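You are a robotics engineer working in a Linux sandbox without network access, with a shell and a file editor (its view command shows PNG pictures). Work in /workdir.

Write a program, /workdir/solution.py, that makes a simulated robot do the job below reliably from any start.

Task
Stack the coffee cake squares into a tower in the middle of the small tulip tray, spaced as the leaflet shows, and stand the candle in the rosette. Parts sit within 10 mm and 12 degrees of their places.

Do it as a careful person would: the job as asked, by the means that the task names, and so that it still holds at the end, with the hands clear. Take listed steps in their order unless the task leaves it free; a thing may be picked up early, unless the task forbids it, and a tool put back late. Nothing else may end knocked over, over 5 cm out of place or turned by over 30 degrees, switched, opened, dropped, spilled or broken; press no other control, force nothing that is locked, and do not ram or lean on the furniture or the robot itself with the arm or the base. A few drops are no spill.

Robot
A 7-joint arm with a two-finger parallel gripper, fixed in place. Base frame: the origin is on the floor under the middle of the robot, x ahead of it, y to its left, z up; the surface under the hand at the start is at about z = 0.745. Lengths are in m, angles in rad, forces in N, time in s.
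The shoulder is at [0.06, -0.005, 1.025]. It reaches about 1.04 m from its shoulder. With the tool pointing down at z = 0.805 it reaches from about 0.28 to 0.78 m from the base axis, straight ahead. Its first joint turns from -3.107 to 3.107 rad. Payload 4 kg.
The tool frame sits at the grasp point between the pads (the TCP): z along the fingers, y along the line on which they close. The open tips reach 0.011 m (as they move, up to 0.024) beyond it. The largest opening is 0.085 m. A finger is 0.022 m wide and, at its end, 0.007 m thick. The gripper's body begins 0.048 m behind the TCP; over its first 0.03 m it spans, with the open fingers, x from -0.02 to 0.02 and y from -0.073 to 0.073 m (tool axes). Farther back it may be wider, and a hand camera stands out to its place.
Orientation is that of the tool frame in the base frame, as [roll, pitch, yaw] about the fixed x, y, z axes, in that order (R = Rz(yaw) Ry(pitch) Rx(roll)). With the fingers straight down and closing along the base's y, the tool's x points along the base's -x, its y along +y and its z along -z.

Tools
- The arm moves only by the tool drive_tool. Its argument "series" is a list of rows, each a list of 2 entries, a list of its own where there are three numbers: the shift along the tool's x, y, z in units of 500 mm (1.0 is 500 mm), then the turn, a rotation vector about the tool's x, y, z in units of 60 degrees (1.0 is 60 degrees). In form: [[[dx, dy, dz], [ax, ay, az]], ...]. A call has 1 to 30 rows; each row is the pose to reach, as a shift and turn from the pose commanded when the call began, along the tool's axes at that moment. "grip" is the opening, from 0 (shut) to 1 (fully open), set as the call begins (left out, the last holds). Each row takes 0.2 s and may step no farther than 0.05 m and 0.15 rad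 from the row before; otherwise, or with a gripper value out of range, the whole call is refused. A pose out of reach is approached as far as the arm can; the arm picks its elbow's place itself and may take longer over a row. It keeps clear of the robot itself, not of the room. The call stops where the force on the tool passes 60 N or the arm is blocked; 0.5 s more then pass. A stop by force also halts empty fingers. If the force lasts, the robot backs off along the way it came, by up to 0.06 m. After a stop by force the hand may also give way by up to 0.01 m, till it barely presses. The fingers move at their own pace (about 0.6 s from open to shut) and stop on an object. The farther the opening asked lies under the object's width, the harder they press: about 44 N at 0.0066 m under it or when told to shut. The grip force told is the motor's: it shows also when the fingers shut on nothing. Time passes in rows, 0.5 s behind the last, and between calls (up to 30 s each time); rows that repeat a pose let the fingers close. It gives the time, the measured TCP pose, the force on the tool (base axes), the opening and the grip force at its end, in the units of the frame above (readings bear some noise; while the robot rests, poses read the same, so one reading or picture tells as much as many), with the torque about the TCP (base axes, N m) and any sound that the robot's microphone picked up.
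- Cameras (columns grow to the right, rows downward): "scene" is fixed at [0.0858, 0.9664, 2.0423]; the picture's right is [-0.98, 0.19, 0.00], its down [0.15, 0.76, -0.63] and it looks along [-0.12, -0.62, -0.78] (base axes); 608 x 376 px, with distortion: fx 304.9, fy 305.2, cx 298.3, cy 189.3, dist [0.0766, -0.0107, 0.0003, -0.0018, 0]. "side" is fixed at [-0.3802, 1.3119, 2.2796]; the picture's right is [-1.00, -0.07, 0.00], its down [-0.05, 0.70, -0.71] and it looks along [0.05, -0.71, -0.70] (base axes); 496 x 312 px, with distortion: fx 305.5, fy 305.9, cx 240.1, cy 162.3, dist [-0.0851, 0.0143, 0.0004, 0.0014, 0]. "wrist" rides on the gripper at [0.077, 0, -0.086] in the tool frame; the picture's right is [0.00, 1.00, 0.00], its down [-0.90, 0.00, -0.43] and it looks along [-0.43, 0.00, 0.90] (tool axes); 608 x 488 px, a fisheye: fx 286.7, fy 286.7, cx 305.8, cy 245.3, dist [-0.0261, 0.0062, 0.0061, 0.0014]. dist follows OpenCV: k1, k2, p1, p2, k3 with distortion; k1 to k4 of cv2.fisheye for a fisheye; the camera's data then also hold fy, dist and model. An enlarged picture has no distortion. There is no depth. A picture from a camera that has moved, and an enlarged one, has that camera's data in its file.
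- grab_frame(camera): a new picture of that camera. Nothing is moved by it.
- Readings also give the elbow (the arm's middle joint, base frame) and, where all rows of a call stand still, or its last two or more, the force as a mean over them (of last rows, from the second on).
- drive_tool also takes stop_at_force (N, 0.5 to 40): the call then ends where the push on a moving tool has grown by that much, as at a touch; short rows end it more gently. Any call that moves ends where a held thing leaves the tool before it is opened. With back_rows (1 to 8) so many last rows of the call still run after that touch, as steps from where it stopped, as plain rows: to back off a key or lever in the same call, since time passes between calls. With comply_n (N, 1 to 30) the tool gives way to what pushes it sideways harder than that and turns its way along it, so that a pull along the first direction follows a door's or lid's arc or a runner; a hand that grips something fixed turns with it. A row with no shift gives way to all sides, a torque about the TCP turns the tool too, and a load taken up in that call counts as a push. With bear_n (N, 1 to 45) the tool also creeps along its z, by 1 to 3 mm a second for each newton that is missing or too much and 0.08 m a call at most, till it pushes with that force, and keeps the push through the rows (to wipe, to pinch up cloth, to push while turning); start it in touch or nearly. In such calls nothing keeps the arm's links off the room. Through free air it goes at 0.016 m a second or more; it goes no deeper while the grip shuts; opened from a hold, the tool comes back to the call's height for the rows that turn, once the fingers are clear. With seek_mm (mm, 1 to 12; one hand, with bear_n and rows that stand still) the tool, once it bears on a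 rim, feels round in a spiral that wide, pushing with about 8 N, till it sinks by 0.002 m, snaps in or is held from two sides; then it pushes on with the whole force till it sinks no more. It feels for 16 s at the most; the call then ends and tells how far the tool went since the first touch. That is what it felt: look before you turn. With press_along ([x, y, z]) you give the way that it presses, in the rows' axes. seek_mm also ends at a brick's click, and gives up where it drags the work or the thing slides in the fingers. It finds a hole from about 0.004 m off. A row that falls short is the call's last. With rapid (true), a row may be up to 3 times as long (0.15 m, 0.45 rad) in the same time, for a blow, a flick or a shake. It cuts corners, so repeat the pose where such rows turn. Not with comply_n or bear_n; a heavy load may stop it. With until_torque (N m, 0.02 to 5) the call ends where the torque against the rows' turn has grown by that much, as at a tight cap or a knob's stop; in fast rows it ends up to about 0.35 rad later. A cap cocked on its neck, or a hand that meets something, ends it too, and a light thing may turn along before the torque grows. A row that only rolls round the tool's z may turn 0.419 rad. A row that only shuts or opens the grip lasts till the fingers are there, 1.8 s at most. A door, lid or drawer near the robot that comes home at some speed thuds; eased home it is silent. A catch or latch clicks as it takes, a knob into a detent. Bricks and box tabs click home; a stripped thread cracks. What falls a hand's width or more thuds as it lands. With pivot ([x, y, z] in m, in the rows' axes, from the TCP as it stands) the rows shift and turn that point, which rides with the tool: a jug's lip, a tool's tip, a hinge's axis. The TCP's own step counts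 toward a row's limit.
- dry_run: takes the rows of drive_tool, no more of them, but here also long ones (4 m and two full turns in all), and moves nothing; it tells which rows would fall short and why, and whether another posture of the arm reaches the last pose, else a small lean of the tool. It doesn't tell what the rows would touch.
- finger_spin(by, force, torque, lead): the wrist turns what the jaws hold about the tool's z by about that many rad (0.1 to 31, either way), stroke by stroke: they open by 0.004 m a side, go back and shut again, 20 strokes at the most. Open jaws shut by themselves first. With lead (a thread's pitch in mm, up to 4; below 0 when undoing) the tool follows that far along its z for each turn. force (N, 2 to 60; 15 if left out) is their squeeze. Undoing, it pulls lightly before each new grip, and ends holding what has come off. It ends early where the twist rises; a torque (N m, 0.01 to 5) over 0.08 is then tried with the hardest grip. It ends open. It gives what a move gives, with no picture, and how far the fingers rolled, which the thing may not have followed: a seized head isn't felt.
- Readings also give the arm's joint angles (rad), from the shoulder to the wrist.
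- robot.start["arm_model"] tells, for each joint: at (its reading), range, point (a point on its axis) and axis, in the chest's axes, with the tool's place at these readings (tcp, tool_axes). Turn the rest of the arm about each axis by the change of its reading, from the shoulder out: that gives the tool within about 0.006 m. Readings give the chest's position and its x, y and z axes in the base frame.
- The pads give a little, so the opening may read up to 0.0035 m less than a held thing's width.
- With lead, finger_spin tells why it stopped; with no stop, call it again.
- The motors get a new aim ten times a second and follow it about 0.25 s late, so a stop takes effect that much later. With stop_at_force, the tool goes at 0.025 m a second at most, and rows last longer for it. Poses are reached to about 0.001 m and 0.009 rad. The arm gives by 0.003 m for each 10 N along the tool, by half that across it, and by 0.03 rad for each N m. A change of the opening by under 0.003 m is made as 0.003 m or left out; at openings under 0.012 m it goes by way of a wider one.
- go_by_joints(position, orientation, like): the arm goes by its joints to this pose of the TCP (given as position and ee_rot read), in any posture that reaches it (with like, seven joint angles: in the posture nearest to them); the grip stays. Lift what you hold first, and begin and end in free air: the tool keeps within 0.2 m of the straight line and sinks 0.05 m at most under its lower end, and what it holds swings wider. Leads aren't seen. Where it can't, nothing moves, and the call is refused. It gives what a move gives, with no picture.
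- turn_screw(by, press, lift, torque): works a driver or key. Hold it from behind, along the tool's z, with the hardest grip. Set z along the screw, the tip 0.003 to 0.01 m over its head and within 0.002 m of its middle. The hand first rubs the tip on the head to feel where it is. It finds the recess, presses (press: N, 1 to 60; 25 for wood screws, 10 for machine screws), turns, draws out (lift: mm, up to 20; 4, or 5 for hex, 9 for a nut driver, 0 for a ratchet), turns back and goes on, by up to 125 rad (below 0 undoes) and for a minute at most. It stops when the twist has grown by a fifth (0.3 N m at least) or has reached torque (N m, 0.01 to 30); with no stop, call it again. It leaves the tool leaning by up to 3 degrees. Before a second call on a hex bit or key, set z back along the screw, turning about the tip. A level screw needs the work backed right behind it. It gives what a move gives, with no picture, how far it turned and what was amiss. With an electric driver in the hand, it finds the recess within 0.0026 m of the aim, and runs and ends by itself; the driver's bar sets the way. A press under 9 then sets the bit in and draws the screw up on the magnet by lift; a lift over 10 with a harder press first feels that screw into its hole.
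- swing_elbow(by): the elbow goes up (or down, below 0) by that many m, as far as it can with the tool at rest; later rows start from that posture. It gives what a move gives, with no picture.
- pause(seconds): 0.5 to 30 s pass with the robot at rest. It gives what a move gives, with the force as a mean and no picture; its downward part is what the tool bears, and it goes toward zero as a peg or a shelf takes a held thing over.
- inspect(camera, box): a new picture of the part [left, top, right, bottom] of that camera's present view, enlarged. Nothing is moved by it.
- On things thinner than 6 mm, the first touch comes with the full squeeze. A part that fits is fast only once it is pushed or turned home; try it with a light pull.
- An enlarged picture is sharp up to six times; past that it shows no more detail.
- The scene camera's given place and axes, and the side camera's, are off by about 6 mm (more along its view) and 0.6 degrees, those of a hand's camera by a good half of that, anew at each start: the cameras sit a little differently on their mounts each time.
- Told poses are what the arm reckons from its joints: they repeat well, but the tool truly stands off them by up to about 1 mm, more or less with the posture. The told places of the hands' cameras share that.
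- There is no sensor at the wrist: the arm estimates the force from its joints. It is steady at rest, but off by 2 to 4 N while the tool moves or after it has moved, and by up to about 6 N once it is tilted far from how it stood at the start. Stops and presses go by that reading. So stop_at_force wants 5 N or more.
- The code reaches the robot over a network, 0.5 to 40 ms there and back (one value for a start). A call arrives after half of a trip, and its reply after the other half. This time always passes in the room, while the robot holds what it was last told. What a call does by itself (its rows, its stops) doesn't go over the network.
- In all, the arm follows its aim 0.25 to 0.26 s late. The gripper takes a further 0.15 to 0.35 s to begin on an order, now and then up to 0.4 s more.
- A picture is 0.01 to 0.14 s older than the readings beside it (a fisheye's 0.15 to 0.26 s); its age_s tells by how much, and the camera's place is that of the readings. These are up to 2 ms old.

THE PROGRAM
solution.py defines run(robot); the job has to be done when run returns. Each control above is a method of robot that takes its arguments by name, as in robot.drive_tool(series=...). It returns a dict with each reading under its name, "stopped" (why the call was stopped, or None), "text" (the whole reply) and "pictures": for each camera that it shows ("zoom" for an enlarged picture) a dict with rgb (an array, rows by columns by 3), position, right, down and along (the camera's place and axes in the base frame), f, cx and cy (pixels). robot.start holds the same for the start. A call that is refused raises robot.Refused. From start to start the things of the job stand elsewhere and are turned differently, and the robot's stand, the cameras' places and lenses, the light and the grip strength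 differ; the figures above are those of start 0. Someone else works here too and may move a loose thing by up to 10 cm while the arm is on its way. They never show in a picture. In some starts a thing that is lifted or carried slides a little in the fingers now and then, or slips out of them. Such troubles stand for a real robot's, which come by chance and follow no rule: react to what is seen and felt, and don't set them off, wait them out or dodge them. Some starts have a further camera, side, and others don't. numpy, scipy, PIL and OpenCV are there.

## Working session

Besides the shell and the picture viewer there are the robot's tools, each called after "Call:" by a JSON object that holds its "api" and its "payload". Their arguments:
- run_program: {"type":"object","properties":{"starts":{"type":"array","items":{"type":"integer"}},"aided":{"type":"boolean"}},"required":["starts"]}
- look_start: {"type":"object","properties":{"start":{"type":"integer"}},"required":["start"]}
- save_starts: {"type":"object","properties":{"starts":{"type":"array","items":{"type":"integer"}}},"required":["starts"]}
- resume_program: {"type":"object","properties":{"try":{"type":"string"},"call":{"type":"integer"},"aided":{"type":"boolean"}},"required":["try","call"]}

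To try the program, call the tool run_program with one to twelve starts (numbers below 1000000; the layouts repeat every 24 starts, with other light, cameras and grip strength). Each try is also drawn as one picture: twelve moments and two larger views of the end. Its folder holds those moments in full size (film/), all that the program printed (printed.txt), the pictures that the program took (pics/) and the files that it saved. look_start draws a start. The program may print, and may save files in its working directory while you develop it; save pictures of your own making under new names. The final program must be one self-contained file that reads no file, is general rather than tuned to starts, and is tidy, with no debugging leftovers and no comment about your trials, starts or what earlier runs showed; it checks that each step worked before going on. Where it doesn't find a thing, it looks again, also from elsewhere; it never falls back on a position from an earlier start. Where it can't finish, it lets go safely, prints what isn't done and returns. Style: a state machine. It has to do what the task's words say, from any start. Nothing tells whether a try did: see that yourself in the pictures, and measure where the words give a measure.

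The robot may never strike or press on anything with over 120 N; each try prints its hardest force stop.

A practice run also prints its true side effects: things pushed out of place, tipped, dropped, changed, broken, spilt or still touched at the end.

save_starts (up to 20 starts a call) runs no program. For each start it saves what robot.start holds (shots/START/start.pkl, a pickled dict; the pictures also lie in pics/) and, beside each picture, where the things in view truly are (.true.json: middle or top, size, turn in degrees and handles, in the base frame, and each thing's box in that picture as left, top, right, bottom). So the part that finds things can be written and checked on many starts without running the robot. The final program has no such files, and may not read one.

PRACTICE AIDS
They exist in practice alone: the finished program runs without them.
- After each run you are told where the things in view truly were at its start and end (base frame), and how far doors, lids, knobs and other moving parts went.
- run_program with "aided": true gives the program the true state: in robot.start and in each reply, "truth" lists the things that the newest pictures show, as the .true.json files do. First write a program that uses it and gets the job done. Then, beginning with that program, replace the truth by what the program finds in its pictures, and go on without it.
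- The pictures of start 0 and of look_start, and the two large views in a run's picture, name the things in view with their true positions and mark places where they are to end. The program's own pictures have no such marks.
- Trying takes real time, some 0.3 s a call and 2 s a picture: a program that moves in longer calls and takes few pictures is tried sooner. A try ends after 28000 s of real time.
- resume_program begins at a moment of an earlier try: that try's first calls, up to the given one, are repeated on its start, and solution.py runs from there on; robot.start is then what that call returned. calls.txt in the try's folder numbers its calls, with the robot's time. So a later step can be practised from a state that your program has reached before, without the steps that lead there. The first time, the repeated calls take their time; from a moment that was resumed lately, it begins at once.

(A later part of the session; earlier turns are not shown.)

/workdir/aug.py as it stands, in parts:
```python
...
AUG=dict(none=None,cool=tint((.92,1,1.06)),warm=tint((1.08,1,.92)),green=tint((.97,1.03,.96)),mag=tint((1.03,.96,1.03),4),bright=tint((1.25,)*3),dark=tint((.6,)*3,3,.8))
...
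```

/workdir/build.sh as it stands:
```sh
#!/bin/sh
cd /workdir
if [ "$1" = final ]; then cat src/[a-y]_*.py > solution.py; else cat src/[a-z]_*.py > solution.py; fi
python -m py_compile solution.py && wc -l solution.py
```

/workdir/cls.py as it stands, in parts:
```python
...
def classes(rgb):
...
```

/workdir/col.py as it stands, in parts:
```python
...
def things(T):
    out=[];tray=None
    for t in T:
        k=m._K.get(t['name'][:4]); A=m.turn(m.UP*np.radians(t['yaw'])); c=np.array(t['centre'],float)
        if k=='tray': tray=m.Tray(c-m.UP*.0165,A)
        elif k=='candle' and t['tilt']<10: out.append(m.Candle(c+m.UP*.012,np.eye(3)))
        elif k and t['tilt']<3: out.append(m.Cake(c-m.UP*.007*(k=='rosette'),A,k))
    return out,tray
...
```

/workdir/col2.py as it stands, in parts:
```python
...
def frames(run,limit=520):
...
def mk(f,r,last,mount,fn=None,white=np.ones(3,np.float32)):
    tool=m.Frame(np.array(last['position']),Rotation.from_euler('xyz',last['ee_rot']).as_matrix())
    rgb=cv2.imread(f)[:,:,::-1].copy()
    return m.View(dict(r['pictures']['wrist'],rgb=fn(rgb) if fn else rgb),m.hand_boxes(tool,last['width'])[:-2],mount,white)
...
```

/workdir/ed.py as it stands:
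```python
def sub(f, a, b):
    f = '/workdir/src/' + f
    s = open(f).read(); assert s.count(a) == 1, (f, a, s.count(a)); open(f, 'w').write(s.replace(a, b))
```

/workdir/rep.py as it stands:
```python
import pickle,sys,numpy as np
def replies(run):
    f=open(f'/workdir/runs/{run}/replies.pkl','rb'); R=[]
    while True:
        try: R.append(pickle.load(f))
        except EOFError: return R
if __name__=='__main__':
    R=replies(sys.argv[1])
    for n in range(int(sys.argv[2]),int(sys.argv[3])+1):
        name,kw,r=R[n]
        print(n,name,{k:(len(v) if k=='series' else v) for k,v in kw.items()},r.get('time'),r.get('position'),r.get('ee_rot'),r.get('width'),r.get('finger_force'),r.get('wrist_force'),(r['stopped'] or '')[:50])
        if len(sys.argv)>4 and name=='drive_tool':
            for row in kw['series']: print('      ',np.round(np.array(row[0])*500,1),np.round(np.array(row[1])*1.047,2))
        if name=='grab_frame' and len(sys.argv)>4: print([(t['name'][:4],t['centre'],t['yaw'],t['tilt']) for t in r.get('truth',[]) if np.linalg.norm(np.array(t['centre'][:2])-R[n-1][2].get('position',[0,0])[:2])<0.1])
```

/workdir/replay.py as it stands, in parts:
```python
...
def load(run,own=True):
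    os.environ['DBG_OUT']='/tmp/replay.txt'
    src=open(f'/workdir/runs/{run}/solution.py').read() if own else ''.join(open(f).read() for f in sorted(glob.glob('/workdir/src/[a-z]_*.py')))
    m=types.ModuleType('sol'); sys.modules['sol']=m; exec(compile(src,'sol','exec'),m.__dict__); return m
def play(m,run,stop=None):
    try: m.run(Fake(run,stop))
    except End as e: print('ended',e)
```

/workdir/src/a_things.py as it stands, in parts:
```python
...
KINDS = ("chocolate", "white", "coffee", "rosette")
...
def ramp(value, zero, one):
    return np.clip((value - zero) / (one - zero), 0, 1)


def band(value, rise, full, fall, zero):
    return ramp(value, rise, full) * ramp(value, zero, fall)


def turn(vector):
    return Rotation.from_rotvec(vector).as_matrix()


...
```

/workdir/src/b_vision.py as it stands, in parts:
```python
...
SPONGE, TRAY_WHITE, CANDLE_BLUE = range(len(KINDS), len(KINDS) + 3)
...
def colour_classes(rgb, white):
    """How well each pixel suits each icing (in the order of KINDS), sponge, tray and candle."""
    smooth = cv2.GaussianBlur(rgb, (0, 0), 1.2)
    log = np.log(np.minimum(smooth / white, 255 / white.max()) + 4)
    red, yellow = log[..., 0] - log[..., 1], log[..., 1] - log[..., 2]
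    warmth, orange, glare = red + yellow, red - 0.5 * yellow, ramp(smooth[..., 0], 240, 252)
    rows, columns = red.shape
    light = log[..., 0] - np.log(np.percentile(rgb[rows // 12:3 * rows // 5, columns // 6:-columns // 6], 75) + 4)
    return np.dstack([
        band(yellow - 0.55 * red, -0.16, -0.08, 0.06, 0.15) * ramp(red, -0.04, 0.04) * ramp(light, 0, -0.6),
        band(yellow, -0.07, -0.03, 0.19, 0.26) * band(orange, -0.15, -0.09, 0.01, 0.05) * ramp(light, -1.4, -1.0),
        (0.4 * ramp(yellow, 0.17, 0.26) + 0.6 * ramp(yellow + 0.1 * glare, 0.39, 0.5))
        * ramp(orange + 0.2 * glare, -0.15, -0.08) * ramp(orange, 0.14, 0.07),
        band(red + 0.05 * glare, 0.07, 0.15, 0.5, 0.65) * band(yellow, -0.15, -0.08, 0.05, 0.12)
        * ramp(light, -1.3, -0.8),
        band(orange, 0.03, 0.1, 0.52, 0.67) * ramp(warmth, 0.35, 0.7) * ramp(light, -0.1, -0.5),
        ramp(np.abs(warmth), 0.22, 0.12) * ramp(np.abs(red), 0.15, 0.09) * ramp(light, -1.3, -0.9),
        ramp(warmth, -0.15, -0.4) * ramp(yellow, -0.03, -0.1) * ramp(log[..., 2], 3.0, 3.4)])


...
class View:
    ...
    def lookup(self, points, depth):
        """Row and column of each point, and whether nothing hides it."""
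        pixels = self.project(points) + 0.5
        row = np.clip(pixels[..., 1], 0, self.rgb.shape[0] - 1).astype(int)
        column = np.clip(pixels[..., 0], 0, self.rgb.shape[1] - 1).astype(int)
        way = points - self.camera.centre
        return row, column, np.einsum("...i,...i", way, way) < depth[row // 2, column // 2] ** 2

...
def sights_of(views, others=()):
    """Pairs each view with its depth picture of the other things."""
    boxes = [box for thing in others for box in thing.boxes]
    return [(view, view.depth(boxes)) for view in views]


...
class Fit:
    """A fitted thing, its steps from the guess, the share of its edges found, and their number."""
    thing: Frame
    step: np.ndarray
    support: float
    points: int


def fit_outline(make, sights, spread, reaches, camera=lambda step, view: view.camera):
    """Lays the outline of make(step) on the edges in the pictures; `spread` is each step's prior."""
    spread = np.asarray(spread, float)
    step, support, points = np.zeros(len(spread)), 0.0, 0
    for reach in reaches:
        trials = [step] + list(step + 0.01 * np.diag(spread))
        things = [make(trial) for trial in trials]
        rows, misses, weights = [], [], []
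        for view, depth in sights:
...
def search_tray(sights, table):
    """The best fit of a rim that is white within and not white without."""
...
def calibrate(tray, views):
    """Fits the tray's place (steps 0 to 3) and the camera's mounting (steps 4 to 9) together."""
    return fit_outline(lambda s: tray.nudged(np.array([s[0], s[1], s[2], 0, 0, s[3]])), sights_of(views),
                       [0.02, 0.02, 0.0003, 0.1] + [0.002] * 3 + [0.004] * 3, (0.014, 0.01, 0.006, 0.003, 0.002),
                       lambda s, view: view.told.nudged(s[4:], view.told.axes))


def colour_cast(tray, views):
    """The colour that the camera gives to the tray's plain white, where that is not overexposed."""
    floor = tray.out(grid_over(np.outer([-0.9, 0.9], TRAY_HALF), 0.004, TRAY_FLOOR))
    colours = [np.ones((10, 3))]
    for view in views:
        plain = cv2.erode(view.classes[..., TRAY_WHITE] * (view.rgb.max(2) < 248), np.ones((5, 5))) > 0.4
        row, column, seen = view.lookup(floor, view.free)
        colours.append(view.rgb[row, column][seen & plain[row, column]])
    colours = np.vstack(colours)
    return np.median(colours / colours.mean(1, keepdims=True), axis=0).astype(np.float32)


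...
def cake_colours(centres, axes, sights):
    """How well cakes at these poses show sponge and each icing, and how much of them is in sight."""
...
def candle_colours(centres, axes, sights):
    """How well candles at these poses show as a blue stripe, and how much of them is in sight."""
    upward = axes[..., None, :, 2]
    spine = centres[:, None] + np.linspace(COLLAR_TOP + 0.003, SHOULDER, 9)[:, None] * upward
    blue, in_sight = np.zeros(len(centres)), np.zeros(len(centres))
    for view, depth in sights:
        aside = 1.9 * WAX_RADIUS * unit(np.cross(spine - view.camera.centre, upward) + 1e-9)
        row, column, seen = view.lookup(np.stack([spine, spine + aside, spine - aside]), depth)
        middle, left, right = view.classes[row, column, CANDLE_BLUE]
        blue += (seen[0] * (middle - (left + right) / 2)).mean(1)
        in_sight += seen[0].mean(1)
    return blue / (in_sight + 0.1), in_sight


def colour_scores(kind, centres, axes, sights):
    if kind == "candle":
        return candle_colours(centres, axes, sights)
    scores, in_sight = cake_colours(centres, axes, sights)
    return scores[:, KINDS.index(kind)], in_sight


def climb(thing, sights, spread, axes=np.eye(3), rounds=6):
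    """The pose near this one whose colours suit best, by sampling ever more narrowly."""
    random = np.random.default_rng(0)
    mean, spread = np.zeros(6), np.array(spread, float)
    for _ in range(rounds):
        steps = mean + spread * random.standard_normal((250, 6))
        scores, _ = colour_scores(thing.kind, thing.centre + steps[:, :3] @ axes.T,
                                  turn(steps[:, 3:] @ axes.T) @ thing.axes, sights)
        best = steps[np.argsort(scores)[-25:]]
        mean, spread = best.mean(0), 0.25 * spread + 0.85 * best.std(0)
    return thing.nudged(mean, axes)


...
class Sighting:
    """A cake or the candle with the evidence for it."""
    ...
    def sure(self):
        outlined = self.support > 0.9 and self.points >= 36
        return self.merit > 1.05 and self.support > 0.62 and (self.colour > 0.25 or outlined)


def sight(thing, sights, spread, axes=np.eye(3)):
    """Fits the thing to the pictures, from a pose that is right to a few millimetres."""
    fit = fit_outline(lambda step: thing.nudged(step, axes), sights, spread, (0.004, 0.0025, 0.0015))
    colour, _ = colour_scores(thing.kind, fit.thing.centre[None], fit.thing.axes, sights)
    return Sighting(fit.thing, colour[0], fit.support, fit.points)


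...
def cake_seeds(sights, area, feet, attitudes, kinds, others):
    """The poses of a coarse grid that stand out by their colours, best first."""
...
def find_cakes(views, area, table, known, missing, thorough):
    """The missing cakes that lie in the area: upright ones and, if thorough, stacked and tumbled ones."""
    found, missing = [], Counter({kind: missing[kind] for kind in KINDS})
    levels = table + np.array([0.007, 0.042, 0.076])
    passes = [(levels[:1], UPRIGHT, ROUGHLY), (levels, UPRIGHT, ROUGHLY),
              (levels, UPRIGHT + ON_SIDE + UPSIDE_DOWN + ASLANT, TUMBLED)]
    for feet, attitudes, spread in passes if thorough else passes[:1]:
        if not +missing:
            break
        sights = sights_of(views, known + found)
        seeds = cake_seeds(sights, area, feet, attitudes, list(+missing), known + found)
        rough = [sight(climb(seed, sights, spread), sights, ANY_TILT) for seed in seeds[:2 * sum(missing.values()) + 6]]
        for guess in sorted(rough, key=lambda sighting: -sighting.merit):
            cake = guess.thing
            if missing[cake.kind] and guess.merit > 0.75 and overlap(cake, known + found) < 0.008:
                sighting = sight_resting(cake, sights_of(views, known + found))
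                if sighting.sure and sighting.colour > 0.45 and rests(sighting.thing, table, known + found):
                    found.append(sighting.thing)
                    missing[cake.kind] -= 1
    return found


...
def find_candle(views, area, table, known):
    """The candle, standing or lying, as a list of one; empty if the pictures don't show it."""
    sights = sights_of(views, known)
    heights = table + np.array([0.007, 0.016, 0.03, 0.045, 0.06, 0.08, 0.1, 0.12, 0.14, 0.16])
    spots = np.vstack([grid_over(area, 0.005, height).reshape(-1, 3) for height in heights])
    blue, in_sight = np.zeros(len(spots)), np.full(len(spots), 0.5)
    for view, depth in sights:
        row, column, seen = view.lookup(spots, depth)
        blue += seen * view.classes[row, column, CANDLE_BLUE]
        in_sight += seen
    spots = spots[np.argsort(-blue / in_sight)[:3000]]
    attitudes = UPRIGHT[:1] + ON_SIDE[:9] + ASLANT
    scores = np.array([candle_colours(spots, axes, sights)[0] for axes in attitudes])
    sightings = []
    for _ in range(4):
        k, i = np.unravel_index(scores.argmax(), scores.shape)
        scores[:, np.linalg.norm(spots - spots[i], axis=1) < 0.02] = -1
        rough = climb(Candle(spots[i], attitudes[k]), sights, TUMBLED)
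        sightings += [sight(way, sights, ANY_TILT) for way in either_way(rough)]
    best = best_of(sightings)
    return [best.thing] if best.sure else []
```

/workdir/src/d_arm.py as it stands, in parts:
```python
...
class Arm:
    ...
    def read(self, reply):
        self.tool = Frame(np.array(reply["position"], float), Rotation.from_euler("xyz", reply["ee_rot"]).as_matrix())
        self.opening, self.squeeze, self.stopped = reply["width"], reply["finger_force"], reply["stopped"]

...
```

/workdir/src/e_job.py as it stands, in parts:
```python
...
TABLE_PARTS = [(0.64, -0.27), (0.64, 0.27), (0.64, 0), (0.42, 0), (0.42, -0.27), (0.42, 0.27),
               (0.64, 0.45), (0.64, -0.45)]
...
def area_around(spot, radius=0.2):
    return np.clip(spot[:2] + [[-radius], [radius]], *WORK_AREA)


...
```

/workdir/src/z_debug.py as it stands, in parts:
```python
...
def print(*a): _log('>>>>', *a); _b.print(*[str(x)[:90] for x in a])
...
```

```bash
cd /workdir && python - <<'E'
from ed import sub
sub('b_vision.py','''        band(yellow, -0.07, -0.03, 0.19, 0.26) * band(orange, -0.15, -0.09, 0.01, 0.05) * ramp(light, -1.4, -1.0),
''','''        band(yellow + 0.07 * glare, 0, 0.05, 0.2, 0.27) * band(orange, -0.15, -0.09, 0.01, 0.05)
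        * ramp(light + 3 * yellow, -0.8, -0.4),
''')
sub('b_vision.py','''        plain = cv2.erode(view.classes[..., TRAY_WHITE] * (view.rgb.max(2) < 248), np.ones((5, 5))) > 0.4
        row, column, seen = view.lookup(floor, view.free)
        colours.append(view.rgb[row, column][seen & plain[row, column]])
''','''        smooth = cv2.GaussianBlur(view.rgb, (0, 0), 1.2)
        pale = (smooth.min(2) > 0.7 * smooth.max(2)) & (smooth.max(2) < 248)
        plain = cv2.erode(pale.astype(np.uint8), np.ones((5, 5))) > 0
        row, column, seen = view.lookup(floor, view.free)
        colours.append(smooth[row, column][seen & plain[row, column]])
''')
sub('b_vision.py','''    """How well candles at these poses show as a blue stripe, and how much of them is in sight."""''','''    """How well candles at these poses show as a blue stripe."""''')
sub('b_vision.py','''    return blue / (in_sight + 0.1), in_sight


def colour_scores(kind, centres, axes, sights):
    if kind == "candle":
        return candle_colours(centres, axes, sights)
    scores, in_sight = cake_colours(centres, axes, sights)
    return scores[:, KINDS.index(kind)], in_sight
''','''    return blue / (in_sight + 0.1)


def colour_scores(thing, centres, axes, sights):
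    """For each kind that such a thing may be, how well it shows its colours at these poses."""
    if thing.kind == "candle":
        return {"candle": candle_colours(centres, axes, sights)}
    return dict(zip(KINDS, cake_colours(centres, axes, sights)[0].T))
''')
sub('b_vision.py','''        scores, _ = colour_scores(thing.kind, thing.centre + steps[:, :3] @ axes.T,
                                  turn(steps[:, 3:] @ axes.T) @ thing.axes, sights)
''','''        scores = colour_scores(thing, thing.centre + steps[:, :3] @ axes.T,
                               turn(steps[:, 3:] @ axes.T) @ thing.axes, sights)[thing.kind]
''')
sub('b_vision.py','''    thing: Frame
    colour: float
    support: float
    points: int

''','''    thing: Frame
    colours: dict
    support: float
    points: int

    @property
    def colour(self):
        return self.colours[self.thing.kind]

    @property
    def likeliest(self):
        return max(self.colours, key=self.colours.get)

''')
sub('b_vision.py','''        outlined = self.support > 0.9 and self.points >= 36
        return self.merit > 1.05 and self.support > 0.62 and (self.colour > 0.25 or outlined)''','''        outlined = self.support > 0.9 and self.points >= 36
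        return (self.merit > 1.05 and self.support > 0.62 and (self.colour > 0.25 or outlined)
                and self.colour > self.colours[self.likeliest] - 0.2)''')
sub('b_vision.py','''    colour, _ = colour_scores(thing.kind, fit.thing.centre[None], fit.thing.axes, sights)
    return Sighting(fit.thing, colour[0], fit.support, fit.points)''','''    scores = colour_scores(thing, fit.thing.centre[None], fit.thing.axes, sights)
    return Sighting(fit.thing, {kind: score[0] for kind, score in scores.items()}, fit.support, fit.points)''')
sub('b_vision.py','''            cake = guess.thing
''','''            cake = replace(guess.thing, kind=guess.likeliest)
''')
sub('b_vision.py','candle_colours(spots, axes, sights)[0] for','candle_colours(spots, axes, sights) for')
E
export OMP_NUM_THREADS=1 OPENBLAS_NUM_THREADS=1; python aug.py all 027_start20 026_start11 023_start5 027_start16 026_start8 026_start14 > /tmp/a1.txt 2>&1 & python aug.py all 023_start3 027_start13 023_start1 026_start7 026_start9 027_start19 > /tmp/a2.txt 2>&1; wait; cat /tmp/a1.txt /tmp/a2.txt | grep -v "missing {} bad \[\] low c 0.[5-9]"; cat /tmp/a1.txt /tmp/a2.txt | wc -l
```

```text
027_start20   cool tray 0.72 0.99 1 [-0.17 -0.09] missing {'white': 1} bad [] low c 0.28 whit s 0.90 whit
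027_start20   dark tray 1.00 0.99 1 [-0.01  0.  ] missing {'white': 4, 'coffee': 1} bad [] low c 0.09 whit s 0.87 whit
026_start11   cool tray 0.52 0.99 1 [-0.03 -0.01] missing {'white': 1} bad [] low c 0.38 whit s 0.89 coff
026_start11   dark tray 0.51 0.99 1 [0.04 0.04] missing {} bad [] low c 0.49 whit s 0.87 coff
026_start8   cool tray 1.00 1.00 1 [-0.06 -0.02] missing {'white': 1} bad [] low c 0.36 whit s 0.92 cand
026_start14   dark tray 0.99 0.99 1 [-0.01  0.01] missing {'white': 2} bad [] low c 0.20 whit s 0.85 cand
023_start3  green tray 0.96 1.00 1 [-0.05  0.11] missing {'white': 1} bad [] low c 0.73 coff s 0.91 rose
023_start3 bright tray 0.49 0.94 2 [-0.    0.04] missing {'coffee': 1} bad [] low c 0.69 coff s 0.80 whit
023_start3   dark tray 0.92 1.00 1 [-0.    0.01] missing {'white': 3} bad [] low c 0.20 whit s 0.84 whit
023_start1   dark tray 1.00 1.00 1 [-0.  0.] missing {'white': 1} bad [] low c 0.31 whit s 0.90 rose
026_start7   dark tray 0.96 0.99 1 [-0.    0.03] missing {'white': 1} bad [] low c 0.29 whit s 0.84 rose
026_start9   dark tray 0.57 1.00 1 [-0.    0.02] missing {'white': 1} bad [] low c 0.40 whit s 0.82 coff
84
```

```bash
cd /workdir && python - <<'E'
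import cv2,glob,numpy as np
for d in ['20','1011','1026','1037','1025','1041','1018','1047','1030','1004','1043','11']:
    im=cv2.GaussianBlur(cv2.imread(f'shots/{d}/pics/000_wrist.png')[:,:,::-1].astype(np.float32),(0,0),1.2).reshape(-1,3)
    print(d,np.percentile(im,99.8,axis=0).round(),[(im[:,k]>250).mean().round(3) for k in range(3)])
E
cat > dbg1.py <<'E'
from aug import *
run,a=sys.argv[1:3]
F=list(frames(run,70)); fn=AUG[a]; z=np.zeros(6)
T=[t for fr in F[:13] for t in fr[2]['truth'] if 'yaw' in t]
T=list({(t['name'],round(t['centre'][0],2),round(t['centre'][1],2)):t for t in T}.values()); th,tray=things(T)
V=[mk(f,r,l,z,fn) for n,f,r,l,_ in F[:5]]
rough=m.search_tray(m.sights_of(V[:1]),.745); fit=m.calibrate(rough.thing,V[1:]); w=m.colour_cast(fit.thing,V[1:])
found=[]
for k,part in ((5,m.TABLE_PARTS[0]),(9,m.TABLE_PARTS[1])):
    V=[mk(f,r,l,fit.step[4:],fn,w) for n,f,r,l,_ in F[k:k+4]]; area=m.area_around(np.array([part[0],fit.thing.centre[1]+part[1],0]))
    miss=m.NEEDED-collections.Counter(t.kind for t in found)
    seeds=m.cake_seeds(m.sights_of(V,found),area,[fit.thing.centre[2]+.007],m.UPRIGHT,[k for k in m.KINDS if miss[k]],found)
    for s in seeds:
        g=m.sight(m.climb(s,m.sights_of(V,found),m.ROUGHLY),m.sights_of(V,found),m.ANY_TILT)
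        o=min(th,key=lambda o:np.linalg.norm(o.centre-g.thing.centre))
        print(s.kind,(s.centre*1e3).round(),np.array(list(g.colours.values())),round(g.support,2),g.points,o.kind,((g.thing.centre-o.centre)*1e3).round(),round(g.thing.tilt,2))
    new=m.find_cakes(V,area,fit.thing.centre[2],found,miss,False); found+=new
    print('found',[(t.kind,(t.centre*1e3).round()) for t in new])
E
python dbg1.py 023_start3 green;  python dbg1.py 023_start3 bright
```

```text
20 [255. 255. 255.] [np.float64(0.089), np.float64(0.07), np.float64(0.07)]
1011 [255. 255. 255.] [np.float64(0.393), np.float64(0.284), np.float64(0.069)]
1026 [255. 255. 254.] [np.float64(0.077), np.float64(0.05), np.float64(0.02)]
1037 [248. 254. 254.] [np.float64(0.0), np.float64(0.013), np.float64(0.014)]
1025 [253. 245. 246.] [np.float64(0.007), np.float64(0.0), np.float64(0.0)]
1041 [197. 200. 202.] [np.float64(0.0), np.float64(0.0), np.float64(0.0)]
1018 [234. 240. 250.] [np.float64(0.0), np.float64(0.0), np.float64(0.004)]
1047 [233. 234. 232.] [np.float64(0.0), np.float64(0.0), np.float64(0.0)]
1030 [240. 226. 221.] [np.float64(0.0), np.float64(0.0), np.float64(0.0)]
1004 [255. 255. 255.] [np.float64(0.151), np.float64(0.014), np.float64(0.012)]
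1043 [255. 255. 255.] [np.float64(0.201), np.float64(0.041), np.float64(0.017)]
11 [255. 244. 238.] [np.float64(0.034), np.float64(0.0), np.float64(0.0)]
chocolate [ 656. -192.  770.] [0.93 0.15 0.15 0.21] 1.0 192 chocolate [-0. -1. -2.] 0.01
chocolate [ 575. -273.  770.] [0.93 0.17 0.17 0.58] 1.0 192 chocolate [-0. -1. -2.] 0.01
chocolate [ 728. -192.  770.] [0.95 0.22 0.22 0.26] 1.0 176 chocolate [ 0. -0. -2.] 0.01
white [ 485. -273.  770.] [0.23 0.9  0.22 0.22] 0.93 232 white [-1. -1. -1.] 0.01
chocolate [ 656. -273.  770.] [0.82 0.13 0.12 0.17] 1.0 192 chocolate [ 0. -1. -1.] 0.01
white [ 485. -192.  770.] [0.22 0.85 0.2  0.2 ] 0.98 197 white [-1. -1. -1.] 0.02
coffee [ 575. -192.  770.] [0.16 0.16 0.74 0.16] 0.98 232 coffee [-1. -1. -2.] 0.01
white [ 620. -237.  770.] [0.05 0.63 0.02 0.  ] 0.24 248 chocolate [-38.  36.  -8.] 0.02
chocolate [ 611. -273.  770.] [0.39 0.33 0.07 0.11] 0.34 192 chocolate [35. -0. -5.] 0.07
white [ 692. -246.  770.] [0.03 0.57 0.03 0.  ] 0.2 232 chocolate [42. 30. -4.] 0.1
chocolate [ 692. -192.  770.] [0.38 0.25 0.1  0.09] 0.39 192 chocolate [37. -1. -7.] 0.15
white [656. -57. 770.] [0.  0.5 0.  0. ] 0.08 175 chocolate [  2. 129.   5.] 0.06
found [('chocolate', array([ 732., -191.,  771.])), ('chocolate', array([ 572., -274.,  771.])), ('chocolate', array([ 652., -192.,  771.])), ('white', array([ 492., -274.,  772.])), ('white', array([ 491., -192.,  772.])), ('chocolate', array([ 652., -274.,  772.])), ('coffee', array([ 571., -192.,  771.]))]
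chocolate [575. 348. 770.] [0.84 0.17 0.15 0.21] 0.97 192 chocolate [ 0. -0. -1.] 0.02
white [485. 267. 770.] [0.18 0.89 0.18 0.18] 0.98 235 white [-1. -0. -1.] 0.0
rosette [656. 348. 770.] [0.18 0.17 0.17 0.87] 0.91 224 rosette [ 0. -1. -1.] 0.02
coffee [737. 339. 770.] [0.25 0.25 0.91 0.25] 0.98 203 coffee [ 1.  0. -1.] 0.03
white [656. 267. 770.] [0.05 0.71 0.05 0.04] 0.31 232 white [ 7.  2. -4.] 0.09
coffee [494. 348. 770.] [0.21 0.21 0.84 0.21] 0.97 215 coffee [-0.  0. -1.] 0.03
coffee [566. 267. 770.] [0.13 0.17 0.74 0.13] 0.93 232 coffee [-0. -1. -1.] 0.03
white [620. 294. 770.] [0.04 0.69 0.01 0.  ] 0.18 256 white [-22.  28.  -9.] 0.06
white [647. 186. 770.] [0.02 0.55 0.02 0.02] 0.31 212 white [ -2. -81. -14.] 0.02
chocolate [638. 465. 770.] [0.43 0.25 0.11 0.2 ] 0.41 192 rosette [ -9. 122.   2.] 0.05
white [512. 168. 770.] [0.   0.49 0.   0.  ] 0.11 217 white [  14. -103.   -8.] 0.14
white [656. 123. 770.] [0.   0.39 0.   0.  ] 0.28 174 white [   5. -142.  -12.] 0.04
found [('coffee', array([733., 341., 772.])), ('white', array([488., 269., 772.])), ('chocolate', array([572., 348., 772.])), ('coffee', array([491., 351., 771.])), ('rosette', array([652., 344., 772.])), ('coffee', array([569., 265., 772.]))]
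chocolate [ 656. -192.  770.] [0.92 0.15 0.15 0.29] 1.0 192 chocolate [-0. -1. -3.] 0.01
chocolate [ 728. -192.  770.] [0.95 0.22 0.22 0.32] 1.0 176 chocolate [ 0. -0. -3.] 0.01
white [ 494. -273.  770.] [0.24 0.94 0.24 0.24] 0.79 232 white [-0. -1. -1.] 0.03
chocolate [ 575. -273.  770.] [0.92 0.19 0.16 0.64] 1.0 192 chocolate [-0. -1. -2.] 0.01
white [ 494. -192.  770.] [0.22 0.89 0.21 0.22] 0.87 198 white [-1. -1. -1.] 0.04
chocolate [ 656. -273.  770.] [0.78 0.16 0.12 0.22] 1.0 192 chocolate [-0. -1. -2.] 0.02
coffee [ 575. -192.  770.] [0.17 0.17 0.8  0.17] 0.98 232 coffee [-1. -1. -2.] 0.01
white [ 692. -255.  770.] [0.11 0.58 0.06 0.03] 0.19 240 chocolate [42. 18. -1.] 0.15
chocolate [ 611. -273.  770.] [0.37 0.27 0.06 0.13] 0.32 192 chocolate [35. -1. -6.] 0.09
white [ 620. -237.  770.] [0.1  0.57 0.02 0.01] 0.23 256 chocolate [-34.  36. -14.] 0.05
chocolate [ 692. -192.  770.] [0.38 0.21 0.1  0.11] 0.39 192 chocolate [37. -1. -8.] 0.16
white [ 656. -102.  770.] [0.01 0.63 0.01 0.02] 0.33 220 chocolate [ -5.  91. -12.] 0.19
white [656. -57. 770.] [0.   0.52 0.   0.  ] 0.08 173 chocolate [  4. 136.  -1.] 0.06
white [620. -57. 770.] [0.   0.47 0.   0.  ] 0.09 214 chocolate [-32. 134.  -7.] 0.06
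white [ 521. -354.  770.] [0.   0.39 0.02 0.  ] 0.02 189 white [ 28. -89.  -7.] 0.07
found [('chocolate', array([ 732., -191.,  770.])), ('chocolate', array([ 572., -274.,  771.])), ('chocolate', array([ 652., -192.,  770.])), ('chocolate', array([ 652., -274.,  771.])), ('coffee', array([ 571., -192.,  771.])), ('white', array([ 492., -192.,  771.])), ('white', array([ 492., -274.,  772.]))]
white [485. 267. 770.] [0.19 0.9  0.18 0.18] 0.88 235 white [-0. -0. -1.] 0.01
chocolate [575. 348. 770.] [0.84 0.2  0.15 0.28] 0.98 192 chocolate [ 0. -0. -2.] 0.02
white [647. 267. 770.] [0.14 0.92 0.13 0.13] 0.89 232 white [ 0. -1. -2.] 0.02
coffee [737. 348. 770.] [0.23 0.23 0.87 0.23] 0.98 203 coffee [ 1.  0. -2.] 0.03
coffee [485. 357. 770.] [0.17 0.15 0.65 0.15] 0.29 236 coffee [-7.  5. -5.] 0.09
coffee [566. 267. 770.] [0.14 0.34 0.69 0.13] 0.93 232 coffee [-0. -1. -2.] 0.03
rosette [656. 348. 770.] [0.18 0.51 0.18 0.72] 0.91 232 rosette [ 0. -1. -2.] 0.01
white [647. 186. 770.] [0.02 0.6  0.02 0.02] 0.26 218 white [ -5. -82. -13.] 0.07
white [503. 168. 770.] [0.01 0.48 0.   0.  ] 0.08 216 white [  11. -105.   -9.] 0.05
chocolate [638. 465. 770.] [0.4  0.18 0.11 0.22] 0.39 192 rosette [ -7. 124.  -6.] 0.04
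chocolate [674. 456. 770.] [0.47 0.11 0.09 0.36] 0.34 192 rosette [ 22. 111.   1.] 0.09
white [557. 294. 770.] [0.03 0.43 0.1  0.01] 0.18 232 coffee [-19.  29.  -9.] 0.03
coffee [530. 465. 770.] [0.07 0.07 0.39 0.07] 0.08 157 coffee [ 34. 110.   4.] 0.08
coffee [620. 402. 770.] [0.08 0.08 0.37 0.08] 0.22 220 rosette [-33.  59.  -1.] 0.07
found [('coffee', array([733., 341., 771.])), ('chocolate', array([572., 348., 771.])), ('white', array([649., 262., 771.])), ('white', array([489., 269., 772.])), ('rosette', array([652., 344., 771.])), ('coffee', array([569., 265., 772.]))]
```

```bash
cd /workdir && python - <<'E'
from ed import sub
sub('b_vision.py','ramp(smooth[..., 0], 240, 252)','ramp(smooth.max(2), 238, 250)')
E
./build.sh && cat > rp.py <<'E'
import sys,re,numpy as np
from replay import *
run=sys.argv[1]; m=load(run,own=False); play(m,run)
t=open('/tmp/replay.txt').read()
c=[(float(x.group(3)),float(x.group(4)),x.group(1),x.group(2)) for x in re.finditer(r'(seen|held) (\w+).*? c(\d\.\d+) s(\d\.\d+)',t)]
print(run,len(c),sorted(c)[:5],[l for l in t.split('\n') if '>>>>' in l])
E
time python rp.py 026_start11;  python rp.py 023_start3
```

```text
1611 solution.py
ended (5, 'drive_tool')
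026_start11 0 [] []
ended (16, 'drive_tool')
023_start3 0 [] []
real	0m0.823s
user	0m0.948s
sys	0m0.080s
```

Call:
{"api": "run_program", "payload": {"starts": [20,1011,1026,1041], "aided": true}}

```text
start 20: the program ran to its end; ended at 620 s after 477 calls; force stops 0; side effects: none; picture: runs/032_start20/film.png
truly, at the start (base frame, m): small tulip tray middle [0.598, -0.065, 0.761], turned -91.0 degrees; chocolate-topped cake square middle [0.655, -0.284, 0.773], turned -88.0 degrees; white-iced cake square middle [0.495, -0.366, 0.773], turned -94.0 degrees; white-iced cake square middle [0.655, 0.164, 0.773], turned -91.0 degrees; white-iced cake square middle [0.495, -0.284, 0.773], turned -83.0 degrees; chocolate-topped cake square middle [0.575, -0.366, 0.773], turned -84.0 degrees; chocolate-topped cake square middle [0.735, -0.284, 0.773], turned -85.0 degrees; white-iced cake square middle [0.495, 0.164, 0.773], turned -92.0 degrees; chocolate-topped cake square middle [0.575, 0.246, 0.773], turned -90.0 degrees; chocolate-topped cake square middle [0.655, -0.366, 0.773], turned -88.0 degrees; coffee-iced cake square middle [0.575, 0.164, 0.773], turned -96.0 degrees; coffee-iced cake square middle [0.495, 0.246, 0.773], turned -89.0 degrees; coffee-iced cake square middle [0.735, 0.246, 0.773], turned -93.0 degrees; coffee-iced cake square middle [0.575, -0.284, 0.773], turned -85.0 degrees; rosette cake square middle [0.655, 0.246, 0.78], turned -96.0 degrees; birthday candle middle [0.735, -0.366, 0.798], turned -90.0 degrees
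truly, at the end (base frame, m): small tulip tray middle [0.598, -0.065, 0.761], turned -91.0 degrees; chocolate-topped cake square middle [0.663, -0.003, 0.767], turned -1.0 degrees; white-iced cake square middle [0.533, -0.063, 0.767], turned 178.0 degrees; white-iced cake square middle [0.599, 0.0, 0.767], turned -91.0 degrees; white-iced cake square middle [0.663, -0.067, 0.767], turned 178.0 degrees; chocolate-topped cake square middle [0.536, 0.001, 0.767], turned -92.0 degrees; chocolate-topped cake square middle [0.66, -0.132, 0.767], turned -91.0 degrees; white-iced cake square middle [0.595, -0.132, 0.767], turned -92.0 degrees; chocolate-topped cake square middle [0.597, -0.066, 0.767], turned -92.0 degrees; chocolate-topped cake square middle [0.532, -0.128, 0.767], turned -91.0 degrees; coffee-iced cake square middle [0.567, -0.033, 0.803], turned -92.0 degrees; coffee-iced cake square middle [0.63, -0.035, 0.803], turned -91.0 degrees; coffee-iced cake square middle [0.629, -0.101, 0.803], turned -91.0 degrees; coffee-iced cake square middle [0.565, -0.095, 0.803], turned -92.0 degrees; rosette cake square middle [0.597, -0.066, 0.846], turned -92.0 degrees; birthday candle middle [0.597, -0.069, 0.896], turned 25.0 degrees
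Done: the tower stands and the candle is in the rosette.

start 1011: the program ran to its end; ended at 1150 s after 845 calls; force stops 0; side effects: none; picture: runs/032_start1011/film.png
truly, at the start (base frame, m): small tulip tray middle [0.576, 0.036, 0.761], turned -87.0 degrees; chocolate-topped cake square middle [0.652, -0.191, 0.773], turned -88.0 degrees; white-iced cake square middle [0.492, -0.273, 0.773], turned -94.0 degrees; white-iced cake square middle [0.649, 0.263, 0.773], turned -93.0 degrees; white-iced cake square middle [0.492, -0.191, 0.773], turned -83.0 degrees; chocolate-topped cake square middle [0.572, -0.273, 0.773], turned -84.0 degrees; chocolate-topped cake square middle [0.732, -0.191, 0.773], turned -85.0 degrees; white-iced cake square middle [0.489, 0.269, 0.773], turned -94.0 degrees; chocolate-topped cake square middle [0.572, 0.348, 0.773], turned -92.0 degrees; chocolate-topped cake square middle [0.652, -0.273, 0.773], turned -88.0 degrees; coffee-iced cake square middle [0.569, 0.266, 0.773], turned -99.0 degrees; coffee-iced cake square middle [0.492, 0.351, 0.773], turned -92.0 degrees; coffee-iced cake square middle [0.732, 0.341, 0.773], turned -96.0 degrees; coffee-iced cake square middle [0.572, -0.191, 0.773], turned -85.0 degrees; rosette cake square middle [0.652, 0.345, 0.78], turned -98.0 degrees; birthday candle middle [0.732, -0.273, 0.798], turned -90.0 degrees
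truly, at the end (base frame, m): small tulip tray middle [0.576, 0.036, 0.761], turned -87.0 degrees; chocolate-topped cake square middle [0.575, 0.036, 0.767], turned -87.0 degrees; white-iced cake square middle [0.58, -0.031, 0.767], turned -86.0 degrees; white-iced cake square middle [0.51, 0.031, 0.767], turned 94.0 degrees; white-iced cake square middle [0.572, 0.101, 0.767], turned -87.0 degrees; chocolate-topped cake square middle [0.516, -0.034, 0.767], turned -87.0 degrees; chocolate-topped cake square middle [0.506, 0.096, 0.767], turned 2.0 degrees; white-iced cake square middle [0.642, 0.038, 0.767], turned 4.0 degrees; chocolate-topped cake square middle [0.635, 0.103, 0.767], turned -87.0 degrees; chocolate-topped cake square middle [0.643, -0.025, 0.767], turned -87.0 degrees; coffee-iced cake square middle [0.541, 0.067, 0.803], turned -87.0 degrees; coffee-iced cake square middle [0.606, 0.066, 0.803], turned 4.0 degrees; coffee-iced cake square middle [0.545, 0.002, 0.803], turned -87.0 degrees; coffee-iced cake square middle [0.608, 0.005, 0.803], turned -86.0 degrees; rosette cake square middle [0.577, 0.035, 0.846], turned -87.0 degrees; birthday candle middle [0.574, 0.035, 0.896], turned 143.0 degrees
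approach: the white square is not where it was expected
Done: the tower stands and the candle is in the rosette.

start 1026: the program ran to its end; ended at 649 s after 492 calls; force stops 0; side effects: none; picture: runs/032_start1026/film.png
truly, at the start (base frame, m): small tulip tray middle [0.58, 0.04, 0.761], turned -90.0 degrees; chocolate-topped cake square middle [0.655, -0.184, 0.773], turned -88.0 degrees; white-iced cake square middle [0.497, -0.281, 0.773], turned 156.0 degrees; white-iced cake square middle [0.654, 0.264, 0.773], turned -91.0 degrees; white-iced cake square middle [0.495, -0.184, 0.773], turned -83.0 degrees; chocolate-topped cake square middle [0.575, -0.266, 0.773], turned -84.0 degrees; chocolate-topped cake square middle [0.735, -0.184, 0.773], turned -85.0 degrees; white-iced cake square middle [0.494, 0.265, 0.773], turned -92.0 degrees; chocolate-topped cake square middle [0.574, 0.347, 0.773], turned -91.0 degrees; chocolate-topped cake square middle [0.655, -0.266, 0.773], turned -88.0 degrees; coffee-iced cake square middle [0.574, 0.265, 0.773], turned -97.0 degrees; coffee-iced cake square middle [0.494, 0.347, 0.773], turned -90.0 degrees; coffee-iced cake square middle [0.734, 0.345, 0.773], turned -94.0 degrees; coffee-iced cake square middle [0.575, -0.184, 0.773], turned -85.0 degrees; rosette cake square middle [0.654, 0.346, 0.78], turned -97.0 degrees; birthday candle middle [0.735, -0.266, 0.798], turned -90.0 degrees
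truly, at the end (base frame, m): small tulip tray middle [0.58, 0.04, 0.761], turned -90.0 degrees; chocolate-topped cake square middle [0.579, 0.04, 0.767], turned -90.0 degrees; white-iced cake square middle [0.579, -0.026, 0.767], turned -180.0 degrees; white-iced cake square middle [0.515, 0.039, 0.767], turned -90.0 degrees; white-iced cake square middle [0.577, 0.106, 0.767], turned -90.0 degrees; chocolate-topped cake square middle [0.516, -0.025, 0.767], turned -90.0 degrees; chocolate-topped cake square middle [0.514, 0.104, 0.767], turned 0.0 degrees; white-iced cake square middle [0.646, 0.04, 0.767], turned 1.0 degrees; chocolate-topped cake square middle [0.642, 0.105, 0.767], turned -90.0 degrees; chocolate-topped cake square middle [0.644, -0.023, 0.767], turned -90.0 degrees; coffee-iced cake square middle [0.548, 0.008, 0.803], turned -90.0 degrees; coffee-iced cake square middle [0.612, 0.072, 0.803], turned 0.0 degrees; coffee-iced cake square middle [0.545, 0.071, 0.803], turned 0.0 degrees; coffee-iced cake square middle [0.611, 0.008, 0.803], turned -90.0 degrees; rosette cake square middle [0.58, 0.04, 0.846], turned -90.0 degrees; birthday candle middle [0.577, 0.039, 0.896], turned 144.0 degrees
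approach: the white square is not where it was expected
Done: the tower stands and the candle is in the rosette.

start 1041: the program ran to its end; ended at 747 s after 557 calls; force stops 0; side effects: none; picture: runs/032_start1041/film.png
truly, at the start (base frame, m): small tulip tray middle [0.596, 0.143, 0.761], turned -92.0 degrees; chocolate-topped cake square middle [0.655, -0.084, 0.773], turned -88.0 degrees; white-iced cake square middle [0.495, -0.194, 0.773], turned 33.0 degrees; white-iced cake square middle [0.655, 0.364, 0.773], turned -91.0 degrees; white-iced cake square middle [0.495, -0.084, 0.773], turned -83.0 degrees; chocolate-topped cake square middle [0.575, -0.166, 0.773], turned -84.0 degrees; chocolate-topped cake square middle [0.735, -0.084, 0.773], turned -85.0 degrees; white-iced cake square middle [0.495, 0.364, 0.773], turned -91.0 degrees; chocolate-topped cake square middle [0.575, 0.446, 0.773], turned -90.0 degrees; chocolate-topped cake square middle [0.655, -0.166, 0.773], turned -88.0 degrees; coffee-iced cake square middle [0.575, 0.364, 0.773], turned -96.0 degrees; coffee-iced cake square middle [0.495, 0.446, 0.773], turned -89.0 degrees; coffee-iced cake square middle [0.735, 0.446, 0.773], turned -93.0 degrees; coffee-iced cake square middle [0.575, -0.084, 0.773], turned -85.0 degrees; rosette cake square middle [0.655, 0.446, 0.78], turned -96.0 degrees; birthday candle middle [0.735, -0.166, 0.798], turned -90.0 degrees
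truly, at the end (base frame, m): small tulip tray middle [0.596, 0.143, 0.761], turned -92.0 degrees; chocolate-topped cake square middle [0.596, 0.142, 0.767], turned -92.0 degrees; white-iced cake square middle [0.594, 0.077, 0.767], turned 88.0 degrees; white-iced cake square middle [0.663, 0.139, 0.767], turned -2.0 degrees; white-iced cake square middle [0.597, 0.208, 0.767], turned -92.0 degrees; chocolate-topped cake square middle [0.661, 0.205, 0.767], turned -91.0 degrees; chocolate-topped cake square middle [0.658, 0.078, 0.767], turned -2.0 degrees; white-iced cake square middle [0.531, 0.142, 0.767], turned -1.0 degrees; chocolate-topped cake square middle [0.53, 0.08, 0.767], turned -92.0 degrees; chocolate-topped cake square middle [0.533, 0.208, 0.767], turned -91.0 degrees; coffee-iced cake square middle [0.563, 0.11, 0.803], turned -91.0 degrees; coffee-iced cake square middle [0.628, 0.174, 0.803], turned 179.0 degrees; coffee-iced cake square middle [0.63, 0.11, 0.803], turned -2.0 degrees; coffee-iced cake square middle [0.564, 0.176, 0.803], turned -92.0 degrees; rosette cake square middle [0.596, 0.141, 0.846], turned -91.0 degrees; birthday candle middle [0.596, 0.141, 0.897], turned -27.0 degrees
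approach: the coffee square is not where it was expected
grip: the grip on the candle is not sound
grip: the grip on the candle is not sound
Done: the tower stands and the candle is in the rosette.
```

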